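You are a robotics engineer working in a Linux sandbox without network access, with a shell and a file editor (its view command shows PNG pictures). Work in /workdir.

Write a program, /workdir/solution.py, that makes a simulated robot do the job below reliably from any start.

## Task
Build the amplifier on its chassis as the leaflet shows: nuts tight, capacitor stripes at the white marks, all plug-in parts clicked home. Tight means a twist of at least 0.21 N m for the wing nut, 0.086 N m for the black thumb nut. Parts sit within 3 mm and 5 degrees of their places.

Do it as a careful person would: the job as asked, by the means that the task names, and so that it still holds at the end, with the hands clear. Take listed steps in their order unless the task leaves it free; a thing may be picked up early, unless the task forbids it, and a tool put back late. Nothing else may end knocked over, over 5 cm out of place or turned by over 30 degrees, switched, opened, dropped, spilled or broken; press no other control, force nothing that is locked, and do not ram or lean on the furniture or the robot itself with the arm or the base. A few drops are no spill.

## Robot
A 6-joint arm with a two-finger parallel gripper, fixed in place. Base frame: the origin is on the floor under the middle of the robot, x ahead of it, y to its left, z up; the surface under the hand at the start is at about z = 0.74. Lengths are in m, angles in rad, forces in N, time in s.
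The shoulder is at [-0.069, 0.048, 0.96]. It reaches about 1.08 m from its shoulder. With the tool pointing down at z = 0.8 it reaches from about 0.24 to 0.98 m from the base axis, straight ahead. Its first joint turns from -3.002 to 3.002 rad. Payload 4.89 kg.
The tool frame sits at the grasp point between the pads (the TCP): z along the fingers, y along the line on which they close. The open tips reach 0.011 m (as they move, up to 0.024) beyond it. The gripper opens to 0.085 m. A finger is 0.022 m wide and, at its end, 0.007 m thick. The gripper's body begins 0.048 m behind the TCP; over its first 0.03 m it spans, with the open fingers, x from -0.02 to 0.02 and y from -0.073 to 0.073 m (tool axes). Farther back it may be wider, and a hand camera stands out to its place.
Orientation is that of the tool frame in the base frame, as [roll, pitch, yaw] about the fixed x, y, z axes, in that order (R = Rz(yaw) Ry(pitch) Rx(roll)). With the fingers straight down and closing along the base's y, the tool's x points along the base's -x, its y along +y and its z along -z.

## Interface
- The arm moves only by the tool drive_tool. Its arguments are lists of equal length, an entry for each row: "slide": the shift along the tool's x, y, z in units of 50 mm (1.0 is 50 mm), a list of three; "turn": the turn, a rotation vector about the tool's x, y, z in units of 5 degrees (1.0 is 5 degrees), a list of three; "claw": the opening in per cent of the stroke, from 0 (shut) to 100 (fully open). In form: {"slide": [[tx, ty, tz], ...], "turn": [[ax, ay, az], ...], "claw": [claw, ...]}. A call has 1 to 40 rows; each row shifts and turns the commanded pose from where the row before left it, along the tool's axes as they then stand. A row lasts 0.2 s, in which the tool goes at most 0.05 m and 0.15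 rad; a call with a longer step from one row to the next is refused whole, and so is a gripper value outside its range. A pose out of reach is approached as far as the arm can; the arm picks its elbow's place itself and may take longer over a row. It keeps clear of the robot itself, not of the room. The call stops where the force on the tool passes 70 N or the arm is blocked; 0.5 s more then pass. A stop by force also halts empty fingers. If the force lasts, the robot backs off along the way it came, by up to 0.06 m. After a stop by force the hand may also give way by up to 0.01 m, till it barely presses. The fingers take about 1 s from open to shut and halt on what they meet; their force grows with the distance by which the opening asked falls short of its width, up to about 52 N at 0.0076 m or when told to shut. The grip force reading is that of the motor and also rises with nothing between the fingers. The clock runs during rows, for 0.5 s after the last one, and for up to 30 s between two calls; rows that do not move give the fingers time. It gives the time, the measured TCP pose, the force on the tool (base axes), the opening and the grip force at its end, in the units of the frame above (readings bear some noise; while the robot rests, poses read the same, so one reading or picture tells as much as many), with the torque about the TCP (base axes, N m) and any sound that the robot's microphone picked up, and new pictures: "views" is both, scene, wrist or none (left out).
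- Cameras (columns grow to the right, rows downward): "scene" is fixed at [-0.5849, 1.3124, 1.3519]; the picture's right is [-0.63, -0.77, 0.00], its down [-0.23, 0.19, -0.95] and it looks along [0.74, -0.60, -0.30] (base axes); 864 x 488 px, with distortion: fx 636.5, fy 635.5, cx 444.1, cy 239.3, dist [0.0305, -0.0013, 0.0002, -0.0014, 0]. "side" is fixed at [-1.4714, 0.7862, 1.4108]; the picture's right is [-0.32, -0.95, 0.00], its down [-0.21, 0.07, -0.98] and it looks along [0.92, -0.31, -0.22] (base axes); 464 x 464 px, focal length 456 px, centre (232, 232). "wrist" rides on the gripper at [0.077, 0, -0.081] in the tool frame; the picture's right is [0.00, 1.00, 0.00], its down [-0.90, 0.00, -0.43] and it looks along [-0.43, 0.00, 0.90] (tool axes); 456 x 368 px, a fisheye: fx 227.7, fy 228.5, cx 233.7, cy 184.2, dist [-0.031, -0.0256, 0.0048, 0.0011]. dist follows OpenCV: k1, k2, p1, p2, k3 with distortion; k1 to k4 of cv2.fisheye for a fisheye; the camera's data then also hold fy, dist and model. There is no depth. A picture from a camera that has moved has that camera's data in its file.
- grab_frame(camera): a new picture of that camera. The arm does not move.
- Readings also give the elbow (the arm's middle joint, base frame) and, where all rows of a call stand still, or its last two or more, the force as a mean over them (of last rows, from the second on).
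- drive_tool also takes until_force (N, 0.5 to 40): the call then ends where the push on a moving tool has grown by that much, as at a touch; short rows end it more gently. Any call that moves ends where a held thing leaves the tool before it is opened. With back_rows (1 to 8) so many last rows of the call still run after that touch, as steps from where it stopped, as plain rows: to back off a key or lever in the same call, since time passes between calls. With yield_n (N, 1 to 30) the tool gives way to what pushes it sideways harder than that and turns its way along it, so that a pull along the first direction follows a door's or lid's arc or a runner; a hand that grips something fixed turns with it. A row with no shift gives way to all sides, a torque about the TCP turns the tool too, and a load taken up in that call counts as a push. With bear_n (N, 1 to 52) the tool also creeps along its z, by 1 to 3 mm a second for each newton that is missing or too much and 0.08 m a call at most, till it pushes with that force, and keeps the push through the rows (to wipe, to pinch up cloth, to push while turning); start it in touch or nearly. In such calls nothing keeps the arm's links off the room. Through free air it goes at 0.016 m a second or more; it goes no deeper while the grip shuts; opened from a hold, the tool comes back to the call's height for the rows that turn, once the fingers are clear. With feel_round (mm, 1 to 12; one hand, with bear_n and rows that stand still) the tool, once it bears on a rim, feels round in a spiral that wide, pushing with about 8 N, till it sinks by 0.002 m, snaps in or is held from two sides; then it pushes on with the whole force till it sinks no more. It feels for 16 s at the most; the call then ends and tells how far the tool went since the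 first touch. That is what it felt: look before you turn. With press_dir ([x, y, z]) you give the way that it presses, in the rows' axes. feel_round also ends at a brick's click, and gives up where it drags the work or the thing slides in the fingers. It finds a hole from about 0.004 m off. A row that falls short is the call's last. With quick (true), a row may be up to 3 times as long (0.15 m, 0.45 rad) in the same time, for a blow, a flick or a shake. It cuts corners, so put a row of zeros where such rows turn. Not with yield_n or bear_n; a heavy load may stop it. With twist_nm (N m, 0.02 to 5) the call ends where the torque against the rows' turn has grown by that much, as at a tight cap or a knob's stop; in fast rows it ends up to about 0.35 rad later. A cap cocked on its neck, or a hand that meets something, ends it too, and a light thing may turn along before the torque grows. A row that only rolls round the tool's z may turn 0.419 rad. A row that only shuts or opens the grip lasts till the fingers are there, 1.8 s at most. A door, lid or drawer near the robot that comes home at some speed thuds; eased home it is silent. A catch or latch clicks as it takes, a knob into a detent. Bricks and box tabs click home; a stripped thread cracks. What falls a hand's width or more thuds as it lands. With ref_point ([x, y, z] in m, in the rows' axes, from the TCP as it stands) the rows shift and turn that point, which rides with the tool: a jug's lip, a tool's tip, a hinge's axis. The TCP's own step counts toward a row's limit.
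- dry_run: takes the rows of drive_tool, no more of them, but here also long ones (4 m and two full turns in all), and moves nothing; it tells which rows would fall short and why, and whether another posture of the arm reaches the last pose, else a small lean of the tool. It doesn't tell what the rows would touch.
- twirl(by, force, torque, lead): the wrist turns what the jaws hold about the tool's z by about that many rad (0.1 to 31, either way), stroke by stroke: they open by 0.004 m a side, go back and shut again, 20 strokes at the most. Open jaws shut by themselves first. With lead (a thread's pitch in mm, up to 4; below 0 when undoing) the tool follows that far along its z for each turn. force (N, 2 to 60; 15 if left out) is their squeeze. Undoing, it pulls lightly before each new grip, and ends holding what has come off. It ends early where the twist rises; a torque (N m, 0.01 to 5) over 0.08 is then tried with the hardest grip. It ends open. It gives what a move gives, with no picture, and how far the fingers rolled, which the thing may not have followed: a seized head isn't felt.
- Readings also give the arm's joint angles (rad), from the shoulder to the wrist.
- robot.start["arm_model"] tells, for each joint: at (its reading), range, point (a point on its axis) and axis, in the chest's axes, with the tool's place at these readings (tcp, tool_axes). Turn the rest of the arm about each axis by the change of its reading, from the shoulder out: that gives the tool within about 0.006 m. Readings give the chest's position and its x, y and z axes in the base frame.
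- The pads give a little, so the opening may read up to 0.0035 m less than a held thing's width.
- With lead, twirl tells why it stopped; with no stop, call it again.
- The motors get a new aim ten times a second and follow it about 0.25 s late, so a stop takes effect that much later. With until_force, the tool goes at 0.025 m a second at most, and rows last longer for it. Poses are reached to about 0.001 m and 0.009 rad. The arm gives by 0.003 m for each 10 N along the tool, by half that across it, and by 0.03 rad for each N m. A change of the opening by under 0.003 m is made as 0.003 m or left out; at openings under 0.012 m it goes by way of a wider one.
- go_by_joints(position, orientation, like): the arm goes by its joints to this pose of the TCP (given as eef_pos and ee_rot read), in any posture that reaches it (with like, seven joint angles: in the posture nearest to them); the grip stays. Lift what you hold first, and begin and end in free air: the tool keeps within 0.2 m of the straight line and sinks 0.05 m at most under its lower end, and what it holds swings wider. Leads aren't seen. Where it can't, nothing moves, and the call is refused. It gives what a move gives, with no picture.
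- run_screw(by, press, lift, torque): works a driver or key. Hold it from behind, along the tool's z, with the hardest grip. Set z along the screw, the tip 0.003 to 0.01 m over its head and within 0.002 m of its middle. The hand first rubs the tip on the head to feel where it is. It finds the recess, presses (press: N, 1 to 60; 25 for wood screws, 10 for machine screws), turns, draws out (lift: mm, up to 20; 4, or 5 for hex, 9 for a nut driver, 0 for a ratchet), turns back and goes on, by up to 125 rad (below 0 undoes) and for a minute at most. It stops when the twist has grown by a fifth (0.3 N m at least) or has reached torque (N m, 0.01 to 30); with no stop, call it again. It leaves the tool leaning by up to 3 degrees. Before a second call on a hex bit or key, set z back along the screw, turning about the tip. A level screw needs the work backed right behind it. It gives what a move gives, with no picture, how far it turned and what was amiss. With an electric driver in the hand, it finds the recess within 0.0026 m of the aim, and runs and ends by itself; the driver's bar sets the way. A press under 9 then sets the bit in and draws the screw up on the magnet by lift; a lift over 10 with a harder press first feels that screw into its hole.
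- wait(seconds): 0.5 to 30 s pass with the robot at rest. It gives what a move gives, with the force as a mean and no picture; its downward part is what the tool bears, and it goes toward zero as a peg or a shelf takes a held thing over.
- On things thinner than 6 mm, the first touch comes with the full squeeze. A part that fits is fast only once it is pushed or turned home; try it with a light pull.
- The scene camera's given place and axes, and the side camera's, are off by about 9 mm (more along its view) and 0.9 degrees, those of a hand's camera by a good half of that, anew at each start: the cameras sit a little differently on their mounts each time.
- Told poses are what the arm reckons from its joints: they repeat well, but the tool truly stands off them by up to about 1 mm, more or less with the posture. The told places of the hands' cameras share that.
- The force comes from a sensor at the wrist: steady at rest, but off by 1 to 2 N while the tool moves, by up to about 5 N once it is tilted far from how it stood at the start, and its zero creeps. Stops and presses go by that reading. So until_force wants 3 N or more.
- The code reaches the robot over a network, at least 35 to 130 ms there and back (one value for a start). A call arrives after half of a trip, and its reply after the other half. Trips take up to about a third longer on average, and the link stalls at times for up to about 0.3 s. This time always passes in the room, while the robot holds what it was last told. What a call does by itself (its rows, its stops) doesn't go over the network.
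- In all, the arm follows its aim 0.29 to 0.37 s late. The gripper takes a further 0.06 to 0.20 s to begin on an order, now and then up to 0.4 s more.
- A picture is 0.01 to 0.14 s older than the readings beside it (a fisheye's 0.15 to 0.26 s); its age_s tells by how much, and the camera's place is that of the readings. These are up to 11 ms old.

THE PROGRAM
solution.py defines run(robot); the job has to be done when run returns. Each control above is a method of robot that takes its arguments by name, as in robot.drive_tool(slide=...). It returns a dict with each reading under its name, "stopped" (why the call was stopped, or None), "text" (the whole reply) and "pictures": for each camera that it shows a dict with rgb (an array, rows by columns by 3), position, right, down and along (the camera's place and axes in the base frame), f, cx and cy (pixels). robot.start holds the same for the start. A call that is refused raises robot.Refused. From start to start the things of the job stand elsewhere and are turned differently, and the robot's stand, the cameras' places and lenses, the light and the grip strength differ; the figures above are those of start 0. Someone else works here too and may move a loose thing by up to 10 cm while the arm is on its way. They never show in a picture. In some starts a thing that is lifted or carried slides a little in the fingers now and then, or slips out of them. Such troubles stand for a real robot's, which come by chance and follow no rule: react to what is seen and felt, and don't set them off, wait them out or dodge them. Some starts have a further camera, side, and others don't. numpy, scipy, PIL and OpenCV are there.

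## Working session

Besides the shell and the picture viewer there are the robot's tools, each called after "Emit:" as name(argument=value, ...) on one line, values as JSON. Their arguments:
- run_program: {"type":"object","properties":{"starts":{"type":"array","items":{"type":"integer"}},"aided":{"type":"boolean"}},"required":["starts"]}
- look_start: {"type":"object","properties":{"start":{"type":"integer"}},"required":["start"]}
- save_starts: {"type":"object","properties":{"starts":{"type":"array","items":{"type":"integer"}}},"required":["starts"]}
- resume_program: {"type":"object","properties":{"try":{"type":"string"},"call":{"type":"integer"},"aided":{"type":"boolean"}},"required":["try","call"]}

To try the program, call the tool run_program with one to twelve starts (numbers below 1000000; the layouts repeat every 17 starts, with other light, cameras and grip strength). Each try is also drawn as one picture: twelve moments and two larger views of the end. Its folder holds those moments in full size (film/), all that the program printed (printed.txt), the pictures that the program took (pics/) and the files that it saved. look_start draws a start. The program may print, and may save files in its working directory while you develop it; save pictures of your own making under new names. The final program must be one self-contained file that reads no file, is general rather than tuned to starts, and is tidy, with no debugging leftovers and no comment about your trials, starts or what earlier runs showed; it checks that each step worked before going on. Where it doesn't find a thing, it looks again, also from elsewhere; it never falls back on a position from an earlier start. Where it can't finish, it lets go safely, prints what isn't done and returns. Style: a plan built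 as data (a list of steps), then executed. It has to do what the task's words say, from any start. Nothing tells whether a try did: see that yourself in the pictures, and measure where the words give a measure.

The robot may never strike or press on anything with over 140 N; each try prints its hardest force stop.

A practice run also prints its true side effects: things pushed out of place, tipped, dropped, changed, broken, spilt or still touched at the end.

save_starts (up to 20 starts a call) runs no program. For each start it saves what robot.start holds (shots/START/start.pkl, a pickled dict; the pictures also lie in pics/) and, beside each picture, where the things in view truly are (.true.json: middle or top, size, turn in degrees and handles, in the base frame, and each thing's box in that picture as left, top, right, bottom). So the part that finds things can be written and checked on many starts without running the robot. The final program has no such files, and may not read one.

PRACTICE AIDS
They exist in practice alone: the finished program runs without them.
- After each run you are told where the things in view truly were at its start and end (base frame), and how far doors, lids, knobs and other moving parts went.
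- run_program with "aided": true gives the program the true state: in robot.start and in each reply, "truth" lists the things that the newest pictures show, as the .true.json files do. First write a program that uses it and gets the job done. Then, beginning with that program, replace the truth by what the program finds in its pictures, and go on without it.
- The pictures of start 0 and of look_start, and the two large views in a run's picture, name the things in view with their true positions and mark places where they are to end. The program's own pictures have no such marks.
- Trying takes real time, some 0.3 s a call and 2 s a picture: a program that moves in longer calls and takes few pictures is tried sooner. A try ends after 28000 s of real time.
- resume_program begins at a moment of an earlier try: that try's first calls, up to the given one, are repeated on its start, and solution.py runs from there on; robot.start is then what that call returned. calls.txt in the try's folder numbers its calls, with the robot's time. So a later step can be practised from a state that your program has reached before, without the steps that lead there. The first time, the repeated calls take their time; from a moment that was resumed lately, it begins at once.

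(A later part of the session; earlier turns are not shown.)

```bash
cd /workdir; cat src/p90*.py
```

```text
# ---------------------------------------------------------------- fitting parts

PITCH = 0.8 * MM
PUSH_IN_GRIP, PUSH_WITH_TIPS = 31, 58


@dataclass
class Wrench:
    """How the fingers turn a nut: their gap on it, shut on it and clear of it, the height of their
    tips over its base, and the twist to reach (N m), which is well over what counts as tight."""
    width: float
    squeeze: float
    opening: float
    height: float
    twist: float


WRENCHES = {WING_NUT: Wrench(0.0035, 0.0, 0.039, 0.0105, 0.36),
            THUMB_NUT: Wrench(0.0156, 0.010, 0.0205, 0.013, 0.15)}


@dataclass
class Step:
    """A part goes to a seat in the frame of a base. Heights over the seat (mm): at entry, it would
    meet a rim if it were off; at rest, it comes to bear if it is not."""
    name: str
    method: str
    kind: Kind
    base: Kind
    seat: np.ndarray
    entry: float
    rest: float = 0.0
    lean: float = 0.02


class Builder:
    """Carries out steps. Each method ends with the part fitted, or raises a Setback."""

    def __init__(self, robot, plan):
        counts = {step.kind: sum(other.kind is step.kind for other in plan) for step in plan}
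        self.pilot = Pilot(robot)
        self.scout = Scout(self.pilot, counts)
        self.handler = Handler(self.pilot, self.scout)
        self.arm, self.world, self.planner = self.pilot.arm, self.pilot.world, self.pilot.planner

    def do(self, step):
        base = self.world.fitted(step.base)
        self.handler.fetch(step.kind, above(base.pose @ step.seat, step.rest * MM), (0, step.lean))
        part, seat = self.pilot.held, inverse(base.pose) @ above(self.handler.move.goal, -step.rest * MM)
        getattr(self, step.method)(step, base, seat)
        if step.kind is not WING_NUT:
            part.pose = base.pose @ seat
        part.fitted = True

    def line_up(self, step, base, seat):
        """Holds the part over its seat and measures both in one picture. Returns the seat's pose."""
        self.pilot.travel(above(base.pose @ seat @ self.pilot.hold, max(step.entry + 5, 20) * MM))
        self.arm.follow([], rest=1)
        view = self.arm.look()
        held = (step.kind.solids, self.handler.measure_hold(view))
        pose, fit = fit_pose([view], base.kind.solids, base.pose,
                             around=[held, *self.world.scene(base.middle, [base], 0.2)])
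        if fit < 0:
            raise Setback(f'the {base.kind.name} is not where it was')
        self.world.move_assembly(base, pose)
        self.arm.go_exactly(above(base.pose @ seat @ self.pilot.hold, (step.entry + 2) * MM))
        return base.pose @ seat

    def height_over(self, goal):
        """How high the held part is over its goal, in millimetres."""
        return (self.handler.held_pose[2, 3] - goal[2, 3]) / MM

    def bring_in(self, step, base, seat):
        """Lowers the held part over its bolt or pins, till it rests."""
        goal, highest = self.line_up(step, base, seat), step.rest + min(3.0, 0.55 * (step.entry - step.rest))
        self.handler.sink((step.entry - step.rest + 5) * MM, 4, 0.002)
        if self.height_over(goal) > highest:
            self.handler.feel_round(8)
        if not step.rest - 2 < self.height_over(goal) < highest:
            raise Setback(f'the {step.kind.name} stopped {self.height_over(goal):.1f} mm over its seat')
        return goal

    def lay(self, step, base, seat):
        self.bring_in(step, base, seat)
        self.handler.let_go()

    def plug(self, step, base, seat):
        goal = self.line_up(step, base, seat)
        self.handler.sink((step.entry + 3) * MM, PUSH_IN_GRIP, 0.002)
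        if not self.handler.snapped and self.height_over(goal) > step.entry - 1.5:
            self.handler.feel_round(PUSH_IN_GRIP)
        snapped, height = self.handler.snapped, self.height_over(goal)
        if not snapped and not 0.5 < height < step.entry + 0.5:
            raise Setback(f'the {step.kind.name} stopped {height:.1f} mm over its seat, without a click')
        part, top = self.handler.let_go(), np.r_[goal[:2, 3], step.kind.highest(goal)]
        if not snapped and not self.handler.press(part, top, PUSH_WITH_TIPS, 0.002):
            raise Setback(f'the {step.kind.name} does not click home')

    def clip_in(self, step, base, seat):
        """Lays a fuse on its clips and presses it in. If it lies too far along, it is laid anew."""
        for _ in range(4):
            goal = self.line_up(step, base, seat)
            self.handler.sink((step.entry + 2 - step.rest) * MM, 1.5, 0.001)
            fuse = self.handler.let_go()
            top = np.r_[FUSE.middle_at(goal)[:2], FUSE.highest(goal)]
            if self.handler.press(fuse, top, 28, 0.001):
                return
            self.handler.take(fuse, replace(self.handler.move, source=above(goal, 2.2 * MM)), [])
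        raise Setback('the fuse does not click home')

    def screw_on(self, step, base, seat):
        goal = self.bring_in(step, base, seat)
        nut = self.handler.let_go()
        nut.pose[2, 3] = goal[2, 3]
        wrench, thread = WRENCHES[nut.kind], step.rest * MM / PITCH * math.tau
        turned, tight = self.tighten(nut, wrench, thread)
        self.arm.grip(wrench.opening)
        self.handler.withdraw()
        if not tight or turned < 0.7 * thread:
            trouble = Setback if turned < 1 else Impasse
            raise trouble(f'the {nut.kind.name} is not home and tight after {turned / math.tau:.1f} turns')

    def stroke(self, nut, wrench):
        """The tool's pose on the seated nut, and the widest span of rolls, half a turn at most."""
        tips = place_of(nut.pose) + (wrench.height + tip_depth(wrench.width) - tip_depth(wrench.opening)) * Z
        tool, rolls, room = self.planner.rolls_over(tips, wrench.opening, nut)
        spans = [(rolls[first], rolls[last]) for first, last in itertools.combinations(range(len(rolls)), 2)
                 if rolls[last] - rolls[first] < math.pi + 0.01 and room[first:last + 1].min() > 0]
        if not spans:
            raise Setback(f'there is no room to turn the {nut.kind.name}')
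        return tool, *max(spans, key=lambda span: span[1] - span[0] - 0.01 * abs(span[0] + span[1]))

    def tighten(self, nut, wrench, thread):
        """Turns a nut down a thread (rad) by strokes. Returns how far it went and whether it is tight.

        A quick stroke ends where the twist rises. That takes the load off, so the twist is then
        built up again in small steps.
        """
        arm, (tool, first, last) = self.arm, self.stroke(nut, wrench)

        def roll_of(pose):
            return heading((inverse(tool) @ pose)[:3, 0])

        def on_nut():
            return above(tool, max(0, thread - turned) * PITCH / math.tau) @ turn(roll * Z)

        def rolled(angle):
            return [arm.aim @ turn(angle * part * Z) for part in (0.5, 1)]

        roll = first + (roll_of(nut.pose) - first) % math.pi * (nut.kind is WING_NUT)
        turned, wary = 0.0, 0
        self.pilot.travel(above(on_nut(), 0.03), wrench.opening)
        if not self.pilot.go_warily(on_nut()):
            return turned, False
        slack = arm.steady_twist()
        arm.grip(wrench.squeeze)
        for _ in range(250):
            if abs(arm.gap - wrench.width) > 0.003 or turned > 1.6 * thread:
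                break
            if wary:
                arm.follow(rolled(min(last - roll, 0.08))[1:], rest=1, loaded=True)
            else:
                arm.follow(rolled(last - roll), pace=0.12, rest=1, loaded=True, twist_nm=0.8 * wrench.twist)
            turned, roll = turned + roll_of(arm.pose) - roll, roll_of(arm.pose)
            nut.pose = nut.pose @ turn((roll_of(nut.pose) - roll) * Z)
            snug = 'torque' in (arm.stopped or '') or arm.twist - slack > 0.45 * wrench.twist
            if wary and arm.twist - slack > 0.8 * wrench.twist and arm.steady_twist() - slack > wrench.twist:
                return turned, True
            wary = 4 if snug else max(0, wary - 1)
            if roll > last - 0.03:
                arm.grip(wrench.opening)
                back, roll = first - roll, first
                if not arm.follow([*rolled(back), on_nut()], pace=0.12):
                    break
                arm.grip(wrench.squeeze)
        return turned, False

    def attempt(self, action, *arguments, times=6):
        """Repeats an action that meets with setbacks, and returns whether it came off."""
        for _ in range(times):
            try:
                action(*arguments)
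                return True
            except Setback as setback:
                print(f'Setback: {setback}.')
            except Impasse as impasse:
                print(f'Giving up: {impasse}.')
                return False
            for _ in range(3):
                try:
                    self.handler.recover()
                    break
                except Setback as setback:
                    print(f'Setback while clearing up: {setback}.')
            else:
                return False
        return False

    def leave(self):
        """Lets go of what may still be held, as low as can be, and takes the hand clear."""
        if self.pilot.held:
            self.pilot.go_warily(above(self.arm.aim, self.world.level - self.arm.aim[2, 3]))
            self.arm.grip(self.handler.move.opening)
        self.arm.follow([above(self.arm.aim, max(0, HIGH - 0.06 - self.arm.aim[2, 3]))], pace=0.02, rest=2)


# ---------------------------------------------------------------- the job, as the leaflet shows it

def at(x, y, z, stance=UPRIGHT):
    return shift(x * MM, y * MM, z * MM) @ stance


PLAN = [
    Step('rubber pad on the bolt', 'lay', PAD, CHASSIS, at(BOLT_X, 0, 8), entry=45),
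    Step('ring transformer on the pad', 'lay', RING, CHASSIS, at(BOLT_X, 0, 12), entry=41),
    Step('clamp disc on the transformer', 'lay', DISC, CHASSIS, at(BOLT_X, 0, 42), entry=11),
    Step('wing nut', 'screw_on', WING_NUT, CHASSIS, at(BOLT_X, 0, 46), entry=7.3, rest=5),
    Step('main board on the studs', 'lay', BOARD, CHASSIS, at(BOARD_X, 0, 20), entry=9, lean=LEAN_LIMIT),
    Step('back thumb nut', 'screw_on', THUMB_NUT, CHASSIS, at(BOARD_X - 96, 61, 22), entry=7.3, rest=5),
    Step('front thumb nut', 'screw_on', THUMB_NUT, CHASSIS, at(BOARD_X + 96, -61, 22), entry=7.3, rest=5),
    Step('back fuse', 'clip_in', FUSE, BOARD, at(-50, -19, 12.2, X_UP), entry=4.5, rest=2.6),
    Step('front fuse', 'clip_in', FUSE, BOARD, at(-50, -41, 12.2, X_UP), entry=4.5, rest=2.6),
    Step('relay', 'plug', RELAY, BOARD, at(-66, 28, 2), entry=6),
    Step('fuse cover', 'plug', COVER, BOARD, at(-66, -30, 2.5), entry=10),
    Step('back capacitor', 'plug', CAPACITOR, BOARD, at(-15, 40, 2.5), entry=8.5),
    Step('front capacitor', 'plug', CAPACITOR, BOARD, at(-15, -40, 2.5), entry=8.5),
    Step('left amplifier card', 'plug', CARD, BOARD, at(30, 30, 2.5), entry=8.5, lean=LEAN_LIMIT),
    Step('right amplifier card', 'plug', CARD, BOARD, at(68, 30, 2.5), entry=8.5, lean=LEAN_LIMIT),
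    Step('control board', 'plug', CONTROL, BOARD, at(48, -34, 2.5), entry=5),
    Step('left grey knob', 'plug', GREY_KNOB, CONTROL, at(POTS[0], 0, 21.3), entry=10),
    Step('middle grey knob', 'plug', GREY_KNOB, CONTROL, at(POTS[1], 0, 21.3), entry=10),
    Step('orange knob', 'plug', ORANGE_KNOB, CONTROL, at(POTS[2], 0, 21.3), entry=10),
]


def run(robot):
    builder, left = Builder(robot, PLAN), list(PLAN)
    if builder.attempt(builder.scout.take_stock, times=2):
        while left and builder.attempt(builder.do, left[0]):
            print(f'Done: {left.pop(0).name}.')
    builder.leave()
    print('Not done: ' + ', '.join(step.name for step in left) + '.' if left else 'The amplifier is built.')
```

```bash
cd /workdir; cat runs/039_start3/log.txt
```

```text
165 == wing nut clock 0 real 230
169  examine wing nut->wing nut merit 1.04 at [-228.0, -55.4, 6.0] moved [-0.2, 0.5, -0.0] z [0.0, 1.0, 0.0]  | true wing nut d[0.4, -0.7, -0.3] tilt 90
169  take cost 0.24 lean 60/30 w32 tip [0.0, -5.6, 8.5]
179    hover [-0.2, 0.1, 0.0] 0.43 gap 0.032 F [2.4, 0.6, -2.8]
187   sink -1.1:0 -2.1:0 -3.0:-0 -3.5:2 -3.5:3 F [0.6, -0.5, 5.2]
194  examine wing nut->wing nut merit 0.85 at [-239.2, -49.7, 7.9] moved [0.4, -0.3, -1.4] z [-0.0, -0.0, 1.0]  | true wing nut d[1.2, -0.5, -0.4] tilt 0
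194  take cost -1.00 lean 0/0 w32 tip [0.0, 0.0, 3.0]
203    hover [-0.1, 0.0, -0.0] 0.23 gap 0.032 F [0.5, 0.3, -0.4]
206   hold [0.1, -0.1, -0.1] [-0.0, 0.0, 0.1] 0.39 [1.0, -0.1, -1.2] [-0.2, 1.6, 0.2] 0.42 | true wing nut d[0.3, -0.3, 0.2] tilt 0
207   lined up: off [0.5, -0.1] [-1.6, 1.3, -3.1]
207   base [0.0, -0.1, -0.0] 0.52
212   sink 7.4:0 4.7:-1 4.7:2 4.7:8 F [-4.8, -0.6, 7.6]
217   span [-90.0, 90.0]
351   strokes 27 Q0.06 Q0.06 Q0.06 Q0.06 Q0.07 Q0.06 Q0.07 Q0.06 Q0.07 Q0.24 0.24 0.26 0.34 0.33 0.38 0.45 0.52 0.52 0.52 0.61 0.61 0.68 0.72 0.71 F [0.7, -0.7, 0.2]
351   turned (np.float64(39.0), True) twists [0.04, 0.2, 0.2, 0.23, 0.26, 0.27, 0.31, 0.32, 0.34, 0.36, 0.38, 0.38, 0.42] 13 gap 0.0031
354 == main board on the studs clock 621 real 588
358  examine main board->main board merit 1.15 at [428.3, 197.6, 13.0] moved [0.2, 0.6, -0.0] z [0.0, 0.0, 1.0]  | true ain board d[0.1, -0.5, -0.3] tilt 0
358  take cost -0.94 lean 0/0 w20 tip [-15.0, -0.0, 5.0]
367    hover [0.2, -0.0, -0.0] 0.44 gap 0.02 F [0.7, -0.4, -2.2]
371   hold [-0.6, -0.0, 0.3] [-0.1, -0.2, -0.0] 0.60 [-0.6, -0.0, 0.3] [-0.1, -0.2, -0.0] 0.60 | true ain board d[0.8, -0.6, -0.1] tilt 0
372   lined up: off [-0.2, -0.9] [4.2, 5.4, -4.4]
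372   base [0.3, -0.1, 0.0] 0.67
380   sink 8.8:0 6.9:-0 5.0:-0 2.6:-0 0.8:-0 0.2:3 0.1:10 F [-1.1, 0.4, 8.2]
384 == back thumb nut clock 682 real 648
388  examine thumb nut->thumb nut merit 1.04 at [-416.7, -224.3, 7.6] moved [-1.4, -0.3, 0.0] z [1.0, -0.0, 0.0]  | true thumb nut d[0.2, -0.3, -0.7] tilt 90
388  take cost -0.21 lean 60/30 w16 tip [4.2, -0.0, 9.5]
397    hover [-0.2, -0.1, 0.0] 0.49 gap 0.0156 F [1.0, -2.4, -1.4]
406   sink -1.2:-0 -2.4:-0 -3.1:0 -4.1:0 -5.0:1 -5.1:3 F [-0.8, -1.1, 4.8]
413  examine thumb nut->thumb nut merit 1.42 at [-239.4, -59.0, 10.0] moved [0.5, -0.3, -0.4] z [-0.0, -0.0, 1.0]  | true thumb nut d[0.3, -0.7, -0.3] tilt 0
413  take cost -1.00 lean 0/0 w16 tip [0.0, 0.0, 4.5]
422    hover [-0.1, -0.0, -0.0] 0.72 gap 0.0156 F [0.5, -0.3, -1.1]
426   hold [0.2, -0.1, 0.0] [-0.0, 0.0, 0.0] 0.53 [0.6, -0.1, -0.2] [-0.1, 2.2, 0.0] 0.52 | true thumb nut d[0.1, -0.6, -0.0] tilt 0
427   lined up: off [0.0, 0.6] [-5.5, -1.7, -0.8]
427   base [-0.3, 0.1, -0.0] 0.73
432   sink 7.5:0 5.3:-0 4.3:3 4.3:8 F [-1.5, -0.2, 7.4]
437   span [-40.0, 10.0]
662   strokes 57 Q0.02 Q-0.00 Q0.02 Q0.01 Q0.02 Q0.02 Q0.02 Q0.03 Q0.00 Q-0.00 Q0.00 Q-0.03! 0.03 0.06 0.08 0.13 0.11 0.10 -0.00 0.20 0.17 0.20 0.27 0.21 F [0.0, -0.0, 0.4]
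662   turned (np.float64(39.8), True) twists [0.03, 0.07, 0.08, 0.11, 0.13, 0.19] 6 gap 0.0148
665 == front thumb nut clock 1141 real 1279
669  enter 2 views thumb nut [(0.31, [-664.2, 61.5, 7.6])] 0s
669  examine thumb nut->thumb nut merit 0.39 at [-558.1, 97.1, 7.6] moved [0.0, 0.0, 0.0] z [1.0, 0.0, 0.0] DOUBT | true diaphragm d[7.9, 8.2, -1.7] tilt 0
673  enter 2 views thumb nut [(0.42, [-551.5, 59.6, 7.6])] 0s
673  examine thumb nut->thumb nut merit 0.26 at [-664.2, 61.5, 7.6] moved [0.0, 0.0, 0.0] z [1.0, 0.0, 0.0] DOUBT | true ping ring d[-2.7, -10.7, 2.3] tilt 0
678  enter 2 views thumb nut [(0.36, [-537.1, 111.3, 7.6])] 0s
678  examine thumb nut->thumb nut merit 0.30 at [-551.5, 59.6, 7.6] moved [0.0, 0.0, 0.0] z [1.0, 0.0, 0.0] DOUBT 
678 !! Setback: there is no free way.
679 == front thumb nut clock 1179 real 1309
683  enter 2 views thumb nut [(0.34, [-547.5, 81.5, 7.6])] 0s
683  examine thumb nut->thumb nut merit 0.52 at [-557.5, 98.4, 7.6] moved [-12.9, 20.4, 0.0] z [1.0, 0.0, -0.0] DOUBT | true diaphragm d[9.1, 7.6, -1.7] tilt 0
687  enter 2 views thumb nut [(0.36, [-574.1, 81.9, 7.6])] 0s
687  examine thumb nut->thumb nut merit 0.48 at [-564.2, 96.4, 10.0] moved [14.9, 16.6, 2.4] z [-0.0, -0.0, 1.0] DOUBT | true diaphragm d[7.1, 14.3, 0.7] tilt 0
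691  enter 2 views thumb nut [(0.37, [-563.3, 89.4, 7.6])] 0s
691  examine thumb nut->thumb nut merit 0.51 at [-557.5, 97.0, 7.6] moved [15.1, -16.7, -0.0] z [1.0, -0.0, -0.0] DOUBT | true diaphragm d[7.8, 7.6, -1.7] tilt 0
695  enter 2 views thumb nut [(0.33, [-536.1, 112.3, 7.6])] 0s
695  examine thumb nut->thumb nut merit 0.51 at [-553.9, 79.9, 10.0] moved [-9.5, -9.4, 2.4] z [0.0, 0.0, -1.0] DOUBT | true diaphragm d[-9.3, 4.0, 0.7] tilt 0
713  enter 9 views thumb nut [] 3s
717  enter 2 views thumb nut [(0.38, [-524.9, 215.1, 7.6])] 0s
717  examine thumb nut->thumb nut merit 0.57 at [-544.2, 82.9, 10.0] moved [-29.4, 8.1, 2.4] z [0.0, -0.0, -1.0] DOUBT 
721  enter 2 views thumb nut [(0.27, [-537.6, 106.5, 7.6])] 0s
721  examine thumb nut->thumb nut merit 0.47 at [-530.5, 198.5, 23.8] moved [-16.6, 5.6, 16.2] z [0.1, 0.1, 1.0] DOUBT 
721  enter 9 views thumb nut [] 1s
725  enter 2 views thumb nut [] 0s
725  examine thumb nut->thumb nut merit 0.57 at [-542.7, 88.3, 10.0] moved [-18.1, 5.2, 2.4] z [0.0, -0.0, -1.0] DOUBT | true diaphragm d[-0.9, -7.2, 0.7] tilt 0
730  examine orange knob->orange knob merit 1.29 at [184.7, -287.6, 7.5] moved [-0.0, -0.2, 0.0] z [-0.0, -0.0, 1.0]  | true bbed knob d[0.4, -0.2, -0.9] tilt 0
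734  examine grey knob->grey knob merit 1.26 at [346.3, -6.6, 7.5] moved [1.1, 0.3, -0.0] z [-0.0, -0.0, 1.0]  | true bbed knob d[0.3, -0.1, -0.9] tilt 0
738  examine grey knob->grey knob merit 1.38 at [114.3, 287.4, 7.5] moved [-1.1, -0.8, -0.4] z [0.0, 0.0, 1.0]  | true bbed knob d[0.6, -0.4, -0.9] tilt 0
742  examine fuse->fuse merit 0.94 at [473.5, -192.7, 13.1] moved [-0.1, -0.2, 0.0] z [1.0, 0.0, -0.0]  | true amic fuse d[0.1, -0.1, -0.2] tilt 14
746  examine fuse->fuse merit 1.01 at [453.1, -167.8, 13.1] moved [-0.1, 0.4, -0.0] z [1.0, -0.0, 0.0]  | true amic fuse d[-0.0, 0.2, -0.2] tilt 14
750  examine relay->relay merit 1.32 at [-230.7, -182.7, 6.4] moved [-0.7, -0.4, -0.0] z [0.0, 1.0, 0.0]  | true lue relay d[0.7, -1.0, 0.1] tilt 90
798  enter 24 views thumb nut [(0.65, [-438.5, -146.8, 7.6])] 5s
803  examine thumb nut->thumb nut merit 1.17 at [-438.2, -146.7, 7.6] moved [0.1, -0.3, -0.0] z [1.0, 0.0, 0.0]  | true thumb nut d[1.0, -0.5, -0.7] tilt 90
803  take cost -0.20 lean 30/60 w16 tip [0.2, 0.0, 12.1]
812    hover [-0.0, -0.0, -0.0] 0.67 gap 0.0156 F [1.5, 2.1, -1.3]
821   sink -0.8:-0 -1.8:-0 -2.9:-0 -3.9:-1 -4.4:2 -4.5:7 F [-0.7, -3.1, 7.7]
830  examine thumb nut->thumb nut merit 1.32 at [-419.3, -144.4, 10.0] moved [0.2, -0.2, -0.2] z [-0.0, 0.0, 1.0]  | true thumb nut d[1.2, -0.4, -0.3] tilt 0
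830  take cost -1.00 lean 0/0 w16 tip [0.0, 0.0, 3.5]
839    hover [-0.1, 0.0, -0.0] 0.71 gap 0.0148 F [-0.1, 0.1, -1.0]
844   hold [0.2, -0.2, -0.0] [-0.0, 0.0, -0.0] 0.67 [-0.8, -0.1, 1.4] [0.1, 4.6, -0.0] 0.67 | true thumb nut d[0.2, -0.0, -0.4] tilt 0
845   lined up: off [0.0, 0.3] [-1.3, 3.6, -1.5]
845   base [0.4, 0.5, 0.0] 0.59
850   sink 7.6:0 4.7:-2 4.7:3 4.7:8 F [-1.7, 0.9, 7.9]
855   span [-90.0, 90.0]
945   strokes 21 Q0.05 Q0.05 Q0.04 Q0.04 Q0.04 Q0.04 Q0.04 Q0.05 Q0.05 Q0.04 Q0.04 Q0.05 Q-0.10! 0.14 0.11 0.14 0.22 0.21 0.20 0.27 0.30 F [-0.2, -0.3, -0.1]
945   turned (np.float64(38.9), True) twists [0.03, 0.09, 0.12, 0.12, 0.13, 0.19] 6 gap 0.0148
948 == back fuse clock 1706 real 1844
952  examine fuse->fuse merit 0.85 at [473.5, -192.6, 13.1] moved [0.1, -0.5, 0.0] z [1.0, -0.0, -0.0]  | true amic fuse d[0.1, -0.3, -0.2] tilt 14
952  take cost -0.42 lean 0/0 w32 tip [-1.0, 0.0, 16.0]
961    hover [-0.1, 0.1, -0.0] 0.38 gap 0.032 F [0.4, -0.6, -0.5]
965   hold [0.9, -0.0, 0.0] [0.0, 0.0, -0.1] 0.14 [1.1, -0.0, -0.2] [-0.3, 0.0, 0.4] 0.13 | true amic fuse d[-1.0, -0.0, 0.0] tilt 14
966   lined up: off [-0.2, -0.3] [5.0, 0.4, 2.0]
966   base [-0.0, -0.7, 0.0] 0.63
970   sink 5.7:0 5.2:1 4.5:2 F [-3.9, -0.1, 2.2]
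973   PRESS
987   heard: snap
987   sink -1.0:0 -2.2:0 -2.9:-0 -4.0:-0 -4.1:2 -4.8:4 -5.3:6 -5.6:7 -6.1:8 -7.6:6* F [-1.0, 0.4, 6.4]
990 == front fuse clock 1777 real 1926
994  examine fuse->fuse merit 0.91 at [453.6, -166.3, 13.1] moved [0.3, -0.0, 0.0] z [1.0, 0.0, 0.0]  | true amic fuse d[0.4, -0.4, -0.2] tilt 15
994  take cost -0.42 lean 0/0 w32 tip [-1.0, -0.0, 16.0]
1003    hover [0.1, -0.0, -0.0] 0.39 gap 0.032 F [0.1, -0.1, -0.8]
1007   hold [0.5, -0.0, -0.0] [-0.0, -0.0, 0.1] 0.34 [1.9, -0.1, -2.0] [-0.2, -0.0, 0.2] 0.33 | true amic fuse d[-0.5, -0.3, -0.4] tilt 15
1008   lined up: off [0.2, 0.1] [-0.2, -3.5, 2.0]
1008   base [0.2, 0.2, -0.0] 0.63
1012   sink 5.8:0 5.1:1 4.7:2 F [-3.6, -1.1, 2.4]
1015   PRESS
1029   heard: snap
1029   sink -1.0:-0 -2.0:-0 -2.7:-0 -3.9:-0 -4.1:2 -4.7:4 -5.2:5 -5.8:7 -6.1:8 -7.8:6* F [-0.4, 0.4, 6.1]
1032 == relay clock 1848 real 2006
1036  examine relay->relay merit 1.29 at [-231.3, -183.2, 6.4] moved [0.1, 0.2, -0.0] z [0.0, 1.0, 0.0]  | true lue relay d[0.8, -0.8, 0.1] tilt 90
1036  take cost 0.00 lean 30/60 w29 tip [0.0, -1.8, 18.5]
1046    hover [-0.1, -0.1, -0.0] 0.76 gap 0.0291 F [1.3, 1.6, -1.1]
1054   sink -1.0:0 -2.1:0 -3.1:0 -4.0:0 -4.2:3 F [-0.6, -2.9, 4.1]
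1062  examine relay->relay merit 1.22 at [-239.8, -59.0, 13.2] moved [0.4, -0.4, -1.6] z [0.0, -0.0, 1.0]  | true lue relay d[1.0, -0.6, -1.2] tilt 0
1062  take cost -0.84 lean 0/0 w29 tip [0.0, -0.0, 9.0]
1071    hover [0.0, 0.0, 0.0] 0.73 gap 0.0289 F [0.4, 0.5, -1.2]
1074   hold [0.2, 0.1, -0.1] [0.0, -0.0, -0.1] 0.66 [2.6, 0.1, -3.6] [-0.1, -1.4, -0.1] 0.70 | true lue relay d[0.0, 0.2, 0.0] tilt 0
1075   lined up: off [-0.1, 0.2] [0.0, 1.7, -2.5]
1075   base [-0.2, 0.2, 0.0] 0.55
1085   sink 6.4:-0 4.7:1 4.6:5 4.6:10 4.6:15 4.7:21 4.7:26 4.5:31 4.3:36 F [-8.9, 2.6, 36.0]
1086   heard: snap
1089   PRESS
1106   sink -1.7:0 -2.1:4 -2.2:10 -2.2:15 -2.2:20 -2.2:25 -2.2:30 -2.3:36 -2.3:41 -2.3:46 -2.3:51 -2.3:56 -2.4:61 F [-14.4, 5.2, 60.5]
1110 !! Setback: the relay does not click home.
1111 == relay clock 1999 real 2141
1115  examine relay->relay merit 1.10 at [-19.4, 28.2, 34.6] moved [0.2, 0.3, -0.0] z [0.0, 0.0, 1.0]  | true lue relay d[0.9, -0.0, -1.7] tilt 0
1115  take cost -0.85 lean 0/0 w29 tip [0.0, -0.0, 9.0]
1125 !! Setback: the relay does not come up.
1126 == relay clock 2032 real 2172
1130  examine relay->relay merit 1.08 at [-18.7, 27.7, 34.6] moved [-0.6, -0.5, 0.0] z [0.0, -0.0, 1.0]  | true lue relay d[0.3, -0.7, -1.7] tilt 0
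1130  take cost -0.86 lean 0/0 w29 tip [0.0, -0.0, 9.0]
1140 !! Setback: the relay does not come up.
1141 == relay clock 2062 real 2207
1145  examine relay->relay merit 1.06 at [-13.9, 27.6, 35.8] moved [-0.2, -4.8, 1.2] z [1.0, -0.0, 0.0]  | true lue relay d[0.2, -5.4, -0.5] tilt 0
1145  take cost -0.05 lean 30/60 w13 tip [-0.5, 0.0, 17.8]
1153   heard: pop
1155 !! Setback: the relay does not come up.
1156 == relay clock 2092 real 2251
1160  examine relay->relay merit 0.97 at [-18.8, 27.1, 34.6] moved [-0.6, 4.8, -1.2] z [0.0, 0.0, 1.0]  | true lue relay d[-0.3, -0.6, -2.7] tilt 0
1160  take cost -0.86 lean 0/0 w29 tip [0.0, -0.0, 9.0]
1169    hover [1.4, 0.1, 0.0] 0.28 gap 0.0289 F [0.6, 0.5, -0.6]
1172   hold [-0.2, -0.0, -0.4] [0.0, 0.2, -0.0] 0.53 [0.6, -0.0, 2.8] [-0.0, -20.1, 0.1] 0.63 | true lue relay d[1.4, -0.2, -2.7] tilt 0
1173   lined up: off [-0.2, 0.2] [4.0, 0.5, -2.9]
1173   base [-0.4, -0.6, -0.0] 0.55
1185   heard: snap
1185   sink 6.2:0 4.3:1 3.3:2 2.2:6 -0.3:5 -0.4:10 -0.4:15 -0.4:18 -0.5:23 -0.6:28 -1.4:31* F [-3.0, 2.1, 31.2]
1191 == fuse cover clock 2149 real 2329
1195  examine fuse cover->fuse cover merit 1.43 at [226.9, 79.1, 9.2] moved [-0.4, -0.1, -0.0] z [0.0, -0.0, 1.0]  | true use cover d[0.9, -0.1, -0.1] tilt 0
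1195  take cost -0.84 lean 0/0 w45 tip [-0.0, 0.0, 2.0]
1204    hover [0.0, 0.1, -0.0] 0.73 gap 0.0452 F [1.0, 0.3, -0.4]
1208   hold [0.9, 0.1, -1.1] [0.1, -0.1, -0.1] 0.55 [1.8, -0.3, -2.4] [0.6, 1.0, -0.0] 0.63 | true use cover d[1.1, 0.7, 1.0] tilt 0
1209   lined up: off [-0.1, -0.3] [0.6, -4.2, 5.2]
1209   base [0.2, 0.6, 0.0] 0.60
1219   heard: snap
1219   sink 10.3:0 8.0:1 6.5:1 4.4:1 2.6:1 2.4:6 2.3:12 2.2:17 1.0:21* F [-5.9, 6.1, 20.6]
1223 == back capacitor clock 2201 real 2374
1229  examine capacitor->capacitor merit 1.19 at [341.7, -112.2, 12.5] moved [-0.6, 0.4, -0.0] z [1.0, 0.0, -0.0]  | true capacitor d[1.1, 0.0, 0.2] tilt 90
1229  take cost -0.36 lean 30/60 w24 tip [-4.8, -0.0, 22.2]
1238    hover [-0.0, -0.1, 0.0] 0.52 gap 0.0247 F [0.8, -0.1, -1.7]
1246   sink -1.2:0 -2.2:-0 -3.1:-0 -4.3:0 -4.3:3 F [3.8, 2.8, 1.3]
1253  examine capacitor->capacitor merit 1.03 at [360.9, -117.7, 19.9] moved [0.5, -0.2, -0.7] z [0.0, -0.0, 1.0]  | true capacitor d[0.4, -0.1, -0.4] tilt 0
1253  take cost -0.84 lean 0/0 w24 tip [0.0, 0.0, 10.0]
1263    hover [0.0, -0.1, 0.0] 0.37 gap 0.0239 F [0.4, 0.4, -0.5]
1267   hold [0.5, -0.1, -0.0] [0.0, 0.0, 1.4] 0.26 [-3.3, 0.3, 3.9] [-0.1, 8.6, 1.4] 0.46 | true capacitor d[0.4, -0.1, -0.4] tilt 0
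1268   lined up: off [-0.0, -0.1] [5.0, 1.5, -0.5]
1268   base [-0.3, 0.0, -0.0] 0.37
1277   heard: snap
1277   sink 8.5:0 7.2:2 6.5:4 5.7:8 5.2:13 3.8:14 3.2:18 0.0:14* F [-2.0, 1.4, 13.6]
1282 == front capacitor clock 2330 real 2464
1288  examine capacitor->capacitor merit 1.17 at [189.6, 178.3, 12.5] moved [-0.5, 0.3, -0.0] z [1.0, -0.0, -0.0]  | true capacitor d[-0.3, -0.4, 0.2] tilt 90
1288  take cost -0.24 lean 30/60 w24 tip [-4.8, 0.0, 22.2]
1297    hover [0.0, -0.0, -0.0] 0.57 gap 0.0247 F [0.1, -1.0, 0.0]
1307   sink -1.3:0 -2.0:0 -2.9:-0 -4.1:-0 -5.2:-0 -5.6:2 -5.7:6 F [2.4, 3.7, 6.1]
1315  examine capacitor->capacitor merit 0.94 at [179.8, 166.5, 19.9] moved [0.7, -0.7, 0.1] z [0.0, 0.0, 1.0]  | true capacitor d[0.9, -0.5, -0.4] tilt 0
1315  take cost -0.86 lean 0/0 w24 tip [0.0, 0.0, 11.0]
1325    hover [-0.0, -0.0, -0.0] 0.32 gap 0.0247 F [0.7, 0.3, -0.4]
1329   hold [0.9, -0.1, -0.1] [-0.0, -0.0, 0.5] 0.45 [-0.1, -0.3, 0.6] [0.0, 2.8, 1.7] 0.54 | true capacitor d[0.4, 0.0, -0.4] tilt 0
1330   lined up: off [-0.0, 0.2] [-0.2, -2.7, -5.6]
1330   base [0.2, 0.0, 0.0] 0.59
1339   heard: snap
1339   sink 8.6:-0 7.6:2 6.2:4 5.8:6 5.2:11 3.8:14 3.4:17 -0.2:14* F [-3.3, 1.4, 15.3]
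1343 == left amplifier card clock 2454 real 2555
1348  examine amplifier card->amplifier card merit 1.06 at [75.9, -138.1, 7.1] moved [0.1, 1.6, 0.0] z [1.0, 0.0, 0.0]  | true fier card d[1.0, -1.0, -0.2] tilt 90
1348  take cost 0.06 lean 30/60 w38 tip [6.7, 0.0, 27.4]
1357    hover [-0.1, 0.1, 0.0] 0.43 gap 0.038 F [2.1, 2.0, -2.2]
1360   hold [0.2, -0.1, -0.1] [-0.0, 0.1, 0.3] 0.49 [0.0, -0.0, 0.1] [0.3, 4.3, 0.4] 0.56 | true fier card d[0.8, -0.3, -0.0] tilt 3
1361   lined up: off [0.1, -0.2] [0.8, 0.6, 1.3]
1361   base [0.3, -0.0, 0.0] 0.28
1369   sink 8.6:0 8.5:7 8.5:13 8.5:17 8.6:23 8.5:30 8.5:36 F [1.8, 3.8, 36.0]
1371   stop: stopped in row 1: it sank and bears again, or is held from t [2.9, 4.0, 0.6] 0.038
1371   heard: snap
1372   FEEL [-2.9, -0.3, -8.2] h 0.3 push -0 snap
1375 == right amplifier card clock 2515 real 2624
1379  examine amplifier card->amplifier card merit 0.92 at [156.5, -154.4, 7.1] moved [0.1, -0.3, -0.0] z [1.0, 0.0, -0.0]  | true fier card d[0.4, -1.1, -0.2] tilt 90
1379  take cost -0.15 lean 30/60 w38 tip [6.7, 0.0, 27.4]
1388    hover [-0.1, 0.2, 0.0] 0.25 gap 0.038 F [1.1, 1.2, -0.8]
1391   hold [-0.4, -0.2, -0.0] [-0.0, 0.3, -0.0] 0.51 [-0.2, -0.2, -0.2] [-0.0, 0.8, -0.0] 0.52 | true fier card d[0.0, 0.3, 0.5] tilt 0
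1392   lined up: off [0.2, -0.2] [-0.1, 6.0, 1.5]
1392   base [-0.9, -0.1, 0.0] 0.42
1400   heard: snap
1400   sink 8.4:-0 7.2:3 6.2:4 5.7:10 4.1:12 3.7:16 0.5:12* F [1.5, 4.6, 11.0]
1405 == control board clock 2577 real 2689
1409  examine control board->control board merit 0.76 at [419.1, 27.5, 15.5] moved [0.5, -0.2, 0.0] z [-0.0, -0.0, 1.0]  | true rol board d[0.3, -0.7, 0.2] tilt 0
1409  take cost -0.92 lean 0/0 w13 tip [5.0, 0.0, 11.5]
1418    hover [-0.0, 0.0, -0.0] 0.36 gap 0.0127 F [0.7, 0.0, -0.7]
1422   hold [0.4, -0.0, 0.3] [-0.0, -0.2, -0.0] 0.45 [-0.3, 0.0, 1.2] [-0.2, -1.2, 0.0] 0.46 | true rol board d[0.2, -0.7, -0.8] tilt 0
1423   lined up: off [-0.1, 0.0] [-3.1, -1.4, 6.5]
1423   base [0.4, 0.4, -0.0] 0.19
1430   heard: snap
1430   sink 4.8:0 4.1:3 3.3:6 3.1:11 3.1:17 -0.6:15* F [-2.1, 6.8, 14.6]
1434 == left grey knob clock 2627 real 2736
1438  examine grey knob->grey knob merit 1.16 at [346.3, -5.7, 7.4] moved [-0.2, -0.0, 0.0] z [0.0, -0.0, 1.0]  | true bbed knob d[0.2, -0.1, -0.9] tilt 0
1438  take cost -0.76 lean 0/0 w16 tip [0.0, 0.0, 3.0]
1447    hover [0.1, -0.0, -0.0] 0.50 gap 0.0148 F [0.5, 0.0, 0.2]
1451   hold [0.2, 0.0, 0.0] [0.0, -0.0, -0.0] 0.39 [0.2, -0.0, 0.1] [0.1, 0.3, -0.0] 0.38 | true bbed knob d[0.6, 0.1, -0.5] tilt 0
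1452   lined up: off [0.2, -0.3] [-1.7, 4.0, -2.0]
1452   base [-1.8, -0.5, -0.0] 0.28
1463   heard: snap
1463   sink 9.9:-0 8.1:0 5.8:1 3.9:1 1.9:1 1.0:4 0.9:8 0.9:14 0.8:19 -0.2:22* F [-4.8, 3.0, 22.5]
1468 == middle grey knob clock 2687 real 2803
1470 !! Setback: there is no free way.
1471 == middle grey knob clock 2696 real 2809
1471 !! Setback: there is no free way.
1472 == middle grey knob clock 2700 real 2810
1476  examine grey knob->grey knob merit 1.38 at [112.6, 288.2, 7.4] moved [-0.1, -0.4, -0.0] z [0.0, 0.0, 1.0]  | true bbed knob d[0.5, -0.4, -0.9] tilt 0
1476  take cost -0.53 lean 0/0 w16 tip [0.0, 0.0, 3.0]
1486    hover [0.0, 0.0, -0.0] 0.61 gap 0.0148 F [0.2, -0.3, -0.3]
1490   hold [-0.3, -0.0, 0.1] [0.0, -0.0, 0.0] 0.28 [-1.6, -0.0, 1.9] [-0.1, -2.8, -0.0] 0.27 | true bbed knob d[0.9, -0.1, -0.6] tilt 0
1491   lined up: off [-0.4, 0.5] [-1.6, 3.4, -0.6]
1491   base [0.1, 0.3, 0.0] 0.35
1503   heard: snap
1503   sink 10.1:-0 8.1:0 6.2:0 4.0:1 1.9:1 1.3:3 1.2:8 1.1:14 1.1:19 1.0:25 -0.1:28* F [-4.8, 4.0, 28.3]
1508 == orange knob clock 2768 real 2888
1512  examine orange knob->orange knob merit 1.26 at [189.8, -286.3, 7.4] moved [-0.1, -0.1, -0.0] z [0.0, 0.0, 1.0]  
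1512  take cost -0.76 lean 0/0 w16 tip [0.0, 0.0, 3.0]
1521    hover [0.2, 0.1, -0.0] 0.49 gap 0.0148 F [-0.2, -0.5, 0.1]
1525   hold [0.2, 0.1, 0.1] [-0.0, -0.0, 0.0] 0.13 [-1.9, 0.0, 2.5] [0.0, -3.7, 0.0] 0.34 
1526   lined up: off [-0.1, 0.3] [-3.6, -2.6, -0.1]
1526   base [-0.2, 0.3, 0.0] 0.39
1539   heard: snap
1539   sink 9.8:-0 8.0:-0 6.0:-0 3.9:-0 1.9:-0 0.7:2 0.6:8 0.6:10 0.5:16 0.5:21 0.4:26 -0.5:30* F [-6.2, 3.9, 31.2]
1545 !! left: 0  real 2973
```

```bash
cd /workdir; cat src/p60*.py src/p70*.py
```

```text
# ---------------------------------------------------------------- what is known to stand where

@dataclass(eq=False)
class Thing:
    """likeness: how well the search bore it out; merit: how well close views did, if there were any."""
    kind: Kind
    pose: np.ndarray
    fitted: bool = False
    likeness: float = 1.0
    merit: float = None

    @property
    def doubted(self):
        return self.merit is not None and self.merit < self.kind.sure

    @property
    def middle(self):
        return self.kind.middle_at(self.pose)

    def outline(self):
        return cv2.convexHull(np.float32(carry(self.pose, self.kind.corners)[:, :2]))

    def covers(self, point, margin):
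        return cv2.pointPolygonTest(self.outline(), (float(point[0]), float(point[1])), True) > -margin


class World:
    """The things with a model, and the relief of all else."""

    FAR = 0.03

    def __init__(self):
        self.things = []
        self.level = BENCH_HEIGHT
        self.relief = self.roofs = None

    def take_relief(self, relief):
        self.relief, self.level = relief, relief.frame[2, 3]
        self.roofs = [cv2.dilate(relief.heights, cv2.getStructuringElement(cv2.MORPH_ELLIPSE, (n, n)))
                      for n in (3, 11, 21)]

    def add(self, thing):
        """Enters a thing, which then stands for what the relief had in its place."""
        self.things.append(thing)
        self.relief.leave_out(thing.kind, thing.pose, 0.012)
        self.take_relief(self.relief)

    def fitted(self, kind):
        return next(thing for thing in self.things if thing.fitted and thing.kind is kind)

    def move_assembly(self, member, pose):
        """Moves the chassis and all that is fitted to it so that one of them comes to a pose."""
        change = pose @ inverse(member.pose)
        for thing in self.things:
            if thing.fitted:
                thing.pose = change @ thing.pose

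    def scene(self, point, without=(), within=0.08):
        """The models that may show near a point."""
        return [(thing.kind.solids, thing.pose) for thing in self.things if thing not in without
                and length(thing.middle - point) < thing.kind.radius + within]

    def room(self, points, radii, without=(), only=None):
        """The room, up to FAR, that is left round each of some balls."""
        flat, radii = points.reshape(-1, 3), np.broadcast_to(radii, points.shape[:-1]).ravel()
        room = np.full(len(flat), self.FAR)
        if only is None:
            roof = 0 if self.relief is None else np.choose(
                np.digitize(radii, (0.008, 0.032)), [self.relief.at(r, flat) for r in self.roofs])
            room = np.minimum(room, flat[:, 2] - radii - self.level - roof)
        for thing in only or self.things:
            near = np.flatnonzero(np.linalg.norm(flat - thing.middle, axis=1)
                                  < thing.kind.radius + radii + self.FAR)
            if thing in without or not len(near):
                continue
            local = carry(inverse(thing.pose), flat[near])
            for solid in thing.kind.solids:
                close = np.linalg.norm(local - solid.middle, axis=1) < solid.radius + radii[near] + room[near]
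                if close.any():
                    some = near[close]
                    room[some] = np.minimum(room[some], solid.distance(local[close]) - radii[some])
        return room.reshape(points.shape[:-1])

    def free_distance(self, without):
        """For each cell of the relief, how far the nearest thing or edge of the bench is."""
        free = np.uint8(self.relief.bench & (self.relief.heights == 0))
        for thing in self.things:
            if thing not in without:
                corners = self.relief.index(carry(thing.pose, thing.kind.corners))
                cv2.fillConvexPoly(free, cv2.convexHull(np.int32(np.rint(corners))), 0)
        return cv2.distanceTransform(free, cv2.DIST_L2, 5) * self.relief.PITCH


# ---------------------------------------------------------------- planning grips and ways

HOVER = 0.045
LEAN_LIMIT = 62 * DEG


@dataclass
class Move:
    """A way to take a thing to a goal. hold is the tool's pose in the thing's frame."""
    cost: float
    hold: np.ndarray
    width: float
    opening: float
    source: np.ndarray
    goal: np.ndarray


def lean_of(tool):
    return math.acos(np.clip(-tool[2, 2], -1, 1))


def grip_frames(kind, pose):
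    """Each grip of a kind with each way to turn the finger tips, which stand at the grip's middle."""
    level = math.atan2(pose[2, 1], pose[2, 0]) if kind.cylinder and abs(pose[2, 2]) < 0.9 else 0
    for grip in kind.grips:
        spins = range(SPINS // kind.twins if kind.cylinder else 1)
        other = X if grip.axis[2] else Z
        for spin, sign, step in itertools.product(spins, (1, -1), range(1 if grip.axis[2] else 24)):
            frame = np.eye(4)
            frame[:3, :3] = np.array([np.cross(other, sign * grip.axis), sign * grip.axis, -other]).T
            spun = turn((level + spin * math.tau / SPINS) * Z)
            frame = spun @ shift(*grip.patch.mean(0)) @ frame @ turn(step * 15 * DEG * Y)
            yield grip, frame, carry(inverse(frame) @ spun, grip.patch)


def seatings(patch):
    """Where the tips may stand from a grip's middle, and how well the pads cover its faces there."""
    deepest = min(patch[:, 2].max() / MM + 5, 34 + patch[:, 2].min() / MM)
    places = np.array([(x, 0, z) for x in (0, -2, 2, -4, 4, -6, 6, -8, 8)
                       for z in np.arange(deepest, patch[:, 2].min() / MM + 1, -1.0)]) * MM
    away = patch - places[:, None]
    cover = np.clip(np.minimum(0.011 - np.abs(away[..., 0]), -away[..., 2]) / 0.002, 0, 1).mean(1)
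    worth = cover - 25 * np.abs(places[:, 0])
    return places[cover > 0.25], worth[cover > 0.25]


class Planner:
    def __init__(self, world, kinematics):
        self.world, self.kinematics = world, kinematics

    def body_balls(self, angles, extra=()):
        """Balls round the wrist, the forearm and the hand's body, and more in the tool's frame."""
        (elbow, end, root, centre), tool = self.kinematics.chain(angles)
        balls = np.vstack([HAND_BALLS, *extra])
        return np.vstack([np.c_[carry(tool, balls[:, :3]), balls[:, 3]], [*centre, 0.068], [*root, 0.068],
                          *[[*(end + (elbow - end) * k / 4), 0.066] for k in range(3)]])

    def body_room(self, postures, extra=(), without=()):
        balls = np.array([self.body_balls(angles, extra) for angles in postures])
        return self.world.room(balls[..., :3], balls[..., 3], without).min(1)

    def view_posture(self, tool):
        """The joint angles for looking from a pose with open fingers; None where there is no room."""
        angles = self.kinematics.joints(tool, 0.1)
        if angles is None or abs(math.sin(angles[4])) < 0.35:
            return None
        return angles if self.body_room([angles], [finger_balls(STROKE)])[0] > 0.009 else None

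    def posture_cost(self, tool, without=()):
        """How awkward it is for the arm to come down to this pose; None where it cannot."""
        angles = self.kinematics.joints(tool, 0.12)
        if angles is None or self.kinematics.joints(shift(0, 0, HOVER + 0.02) @ tool) is None:
            return None
        room = self.body_room([angles], without=without)[0]
        if room < 0 or abs(math.sin(angles[4])) < 0.35:
            return None
        return (0.3 * max(0, 1 - room / 0.015) + 0.3 * max(0, 0.6 - angles[2])
                + 0.01 * angles[5] ** 2 + 0.15 * lean_of(tool) ** 2)

    def seating_costs(self, thing, pose, tips, width, opening, places):
        """The cost of each place of the tips about a pose of the tips; inf where they do not fit."""
        tool = tips @ shift(0, 0, -tip_depth(width))
        cost = self.posture_cost(tool, [thing])
        if cost is None:
            return None
        skin = np.vstack([finger_points(opening), finger_points(width + 0.0025)])
        points = carry(tool, skin[None, :, :3] + places[:, None])
        room = self.world.room(points, skin[:, 3], [thing]).min(1)
        own = self.world.room(points, skin[:, 3], only=[Thing(thing.kind, pose)]).min(1)
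        return np.where(np.minimum(room, own) > 0, cost + 0.5 * np.maximum(0, 1 - room / 0.002), np.inf)

    def moves(self, thing, goals, leans=(0, LEAN_LIMIT)):
        """Ways to take a thing to any of some poses, with a lean in a range there, best first."""
        kind, found, known = thing.kind, [], {}

        def cheapest(poses, limits, grip, frame, opening, places):
            options = []
            for pose in poses:
                tips = pose @ frame
                if abs(tips[2, 1]) < 0.4 and limits[0] <= lean_of(tips) <= limits[1]:
                    key = (grip, len(places), *np.round(tips[:3].ravel(), 4))
                    if key not in known:
                        known[key] = self.seating_costs(thing, pose, tips, grip.width, opening, places)
                    if known[key] is not None:
                        options.append((known[key] + 3 * abs(tips[2, 1]), pose))
            return options

        sources, goals = kind.same_as(thing.pose), [same for goal in goals for same in kind.same_as(goal)]
        for grip, frame, patch in grip_frames(kind, thing.pose):
            if not any(leans[0] <= lean_of(goal @ frame) <= leans[1] for goal in goals):
                continue
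            places, worth = seatings(patch)
            opening = grip.width + 0.007
            starts = cheapest(sources, (0, LEAN_LIMIT), grip, frame, opening, places)
            if not starts or np.isinf([cost for cost, _ in starts]).all():
                continue
            start_costs = np.array([cost for cost, _ in starts])
            for cost, goal in cheapest(goals, leans, grip, frame, opening, places):
                total = cost + start_costs.min(0) - worth
                best = total.argmin()
                if np.isfinite(total[best]):
                    hold = frame @ shift(*places[best] - tip_depth(grip.width) * Z)
                    found.append(Move(total[best], hold, grip.width, opening,
                                      starts[start_costs[:, best].argmin()][1], goal))
        return sorted(found, key=lambda move: move.cost)

    def spots(self, thing, towards, count=4):
        """Roomy places on the bench, well within reach, to put a thing down on its way."""
        relief, free = self.world.relief, self.world.free_distance([thing])
        cells = relief.cells[..., :2]
        out = np.linalg.norm(cells - self.kinematics.base[:2], axis=-1)
        way = np.linalg.norm(cells - thing.middle[:2], axis=-1) + np.linalg.norm(cells - towards[:2], axis=-1)
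        worth = np.minimum(free, thing.kind.radius + 0.06) - 0.06 * way - np.maximum(0, np.abs(out - 0.6) - 0.14)
        for _ in range(count):
            spot = cells.reshape(-1, 2)[worth.argmax()]
            worth[np.linalg.norm(cells - spot, axis=-1) < 0.09] = -1
            yield spot, free

    def resting_places(self, thing, stance, spot, free):
        """Poses of a thing in a stance on a spot that leave room round it."""
        kind = thing.kind
        low, high = kind.corners.min(0), kind.corners.max(0)
        box = np.stack(np.meshgrid(*np.linspace(low, high, 9).T), -1).reshape(-1, 3)
        twins = kind.twins if abs(stance[2, 2]) > 0.9 else 1
        poses = [kind.resting(turn(yaw * DEG * Z) @ stance, spot, self.world.level)
                 for yaw in np.arange(0, 360 / twins, 15 if twins == SPINS else 30)]
        return [pose for pose in poses if self.world.relief.at(free, carry(pose, box)).min() > 0.012]

    def rolls_over(self, tips, gap, thing):
        """The tool straight down with its tips at a point, rolls from there, and the room at each."""
        tool = pointing_down(tips + tip_depth(gap) * Z, heading(tips - self.kinematics.base))
        tool = tool @ turn(-self.kinematics.joints(tool, -1)[5] * Z)
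        rolls, skin = np.arange(-160, 161, 2.5) * DEG, finger_points(gap)
        poses = [tool @ turn(roll * Z) for roll in rolls]
        room = self.world.room(np.array([carry(pose, skin[:, :3]) for pose in poses]), skin[:, 3], [thing])
        return tool, rolls, np.where([self.posture_cost(pose, [thing]) is None for pose in poses], -1, room.min(1))

    def way(self, start, goal, extra, without=()):
        """Legs of tool poses from one pose in the air to another, as low as is free; or None."""
        ends = [self.kinematics.joints(pose, -0.02) for pose in (start, goal)]
        if ends[0] is None or ends[1] is None:
            return None
        least = min(0.008, *self.body_room(ends, extra, without) - 0.001)
        lower, higher = sorted((start[2, 3], goal[2, 3]))
        for level in [lower, *(higher + np.arange(0, 0.4, 0.025))]:
            lifted = [self.kinematics.raised(q, level - pose[2, 3]) for q, pose in zip(ends, (start, goal))]
            corners = [ends[0], *lifted, ends[1]]
            legs = [self.kinematics.between(a, b, 4) for a, b in zip(corners, corners[1:]) if length(a - b) > 1e-6]
            if all(self.body_room(leg, extra, without).min() >= least for leg in legs):
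                return [[self.kinematics.chain(q)[1] for q in leg[3::4]] for leg in legs]
        return None
# ---------------------------------------------------------------- going about

def above(pose, height):
    return shift(0, 0, height) @ pose


class Pilot:
    """Takes the hand, and what it holds, through the air. hold is the tool's pose in that thing's frame."""

    def __init__(self, robot):
        self.arm = Arm(robot)
        self.world = World()
        self.planner = Planner(self.world, self.arm.kinematics)
        self.held = self.hold = None

    def go(self, poses, **options):
        if not self.arm.follow(poses, **options):
            raise Setback(f'the arm stopped: {self.arm.stopped}')

    def go_warily(self, pose, force=8):
        """A straight way that ends at a touch. One stop alone may come from the sensor's noise."""
        for _ in range(2):
            if self.arm.follow([pose], pace=0.005, rest=2, until_force=force):
                return True
        return False

    def balls(self, gap):
        """Balls round the fingers, as they are and at a gap, and round their load (tool frame)."""
        balls = [finger_balls(self.arm.gap), finger_balls(gap)]
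        if self.held:
            points = carry(inverse(self.hold), self.held.kind.skin)
            balls.append(np.c_[points, np.full(len(points), 0.004)])
        return balls

    def clear_of(self, tool, balls):
        """The lowest pose straight over one of the tool in which the balls have room."""
        for _ in range(20):
            angles = self.arm.kinematics.joints(tool, -0.02)
            if (angles is None or self.arm.kinematics.joints(above(tool, 0.005)) is None
                    or self.planner.body_room([angles], balls)[0] > 0.008):
                break
            tool = above(tool, 0.005)
        return tool

    def travel(self, goal, gap=None):
        """Goes to a pose in the air. On the way, empty fingers go to the gap if one is given."""
        balls = self.balls(self.arm.gap if gap is None else gap)
        first, last = self.clear_of(self.arm.aim, balls), self.clear_of(goal, balls)
        legs = self.planner.way(first, last, balls)
        if legs is None:
            raise Setback('there is no free way')
        if first is not self.arm.aim:
            self.go([first], pace=0.02, rest=1)
        if gap is not None:
            self.arm.claw = 100 * gap / STROKE
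        self.go([pose for leg in legs for pose in leg + leg[-1:]], rest=2)
        if last is not goal and not self.go_warily(goal):
            raise Setback('the hand met something on its way down')

    def look_from(self, tool):
        self.travel(tool, STROKE)
        return self.arm.look()
```

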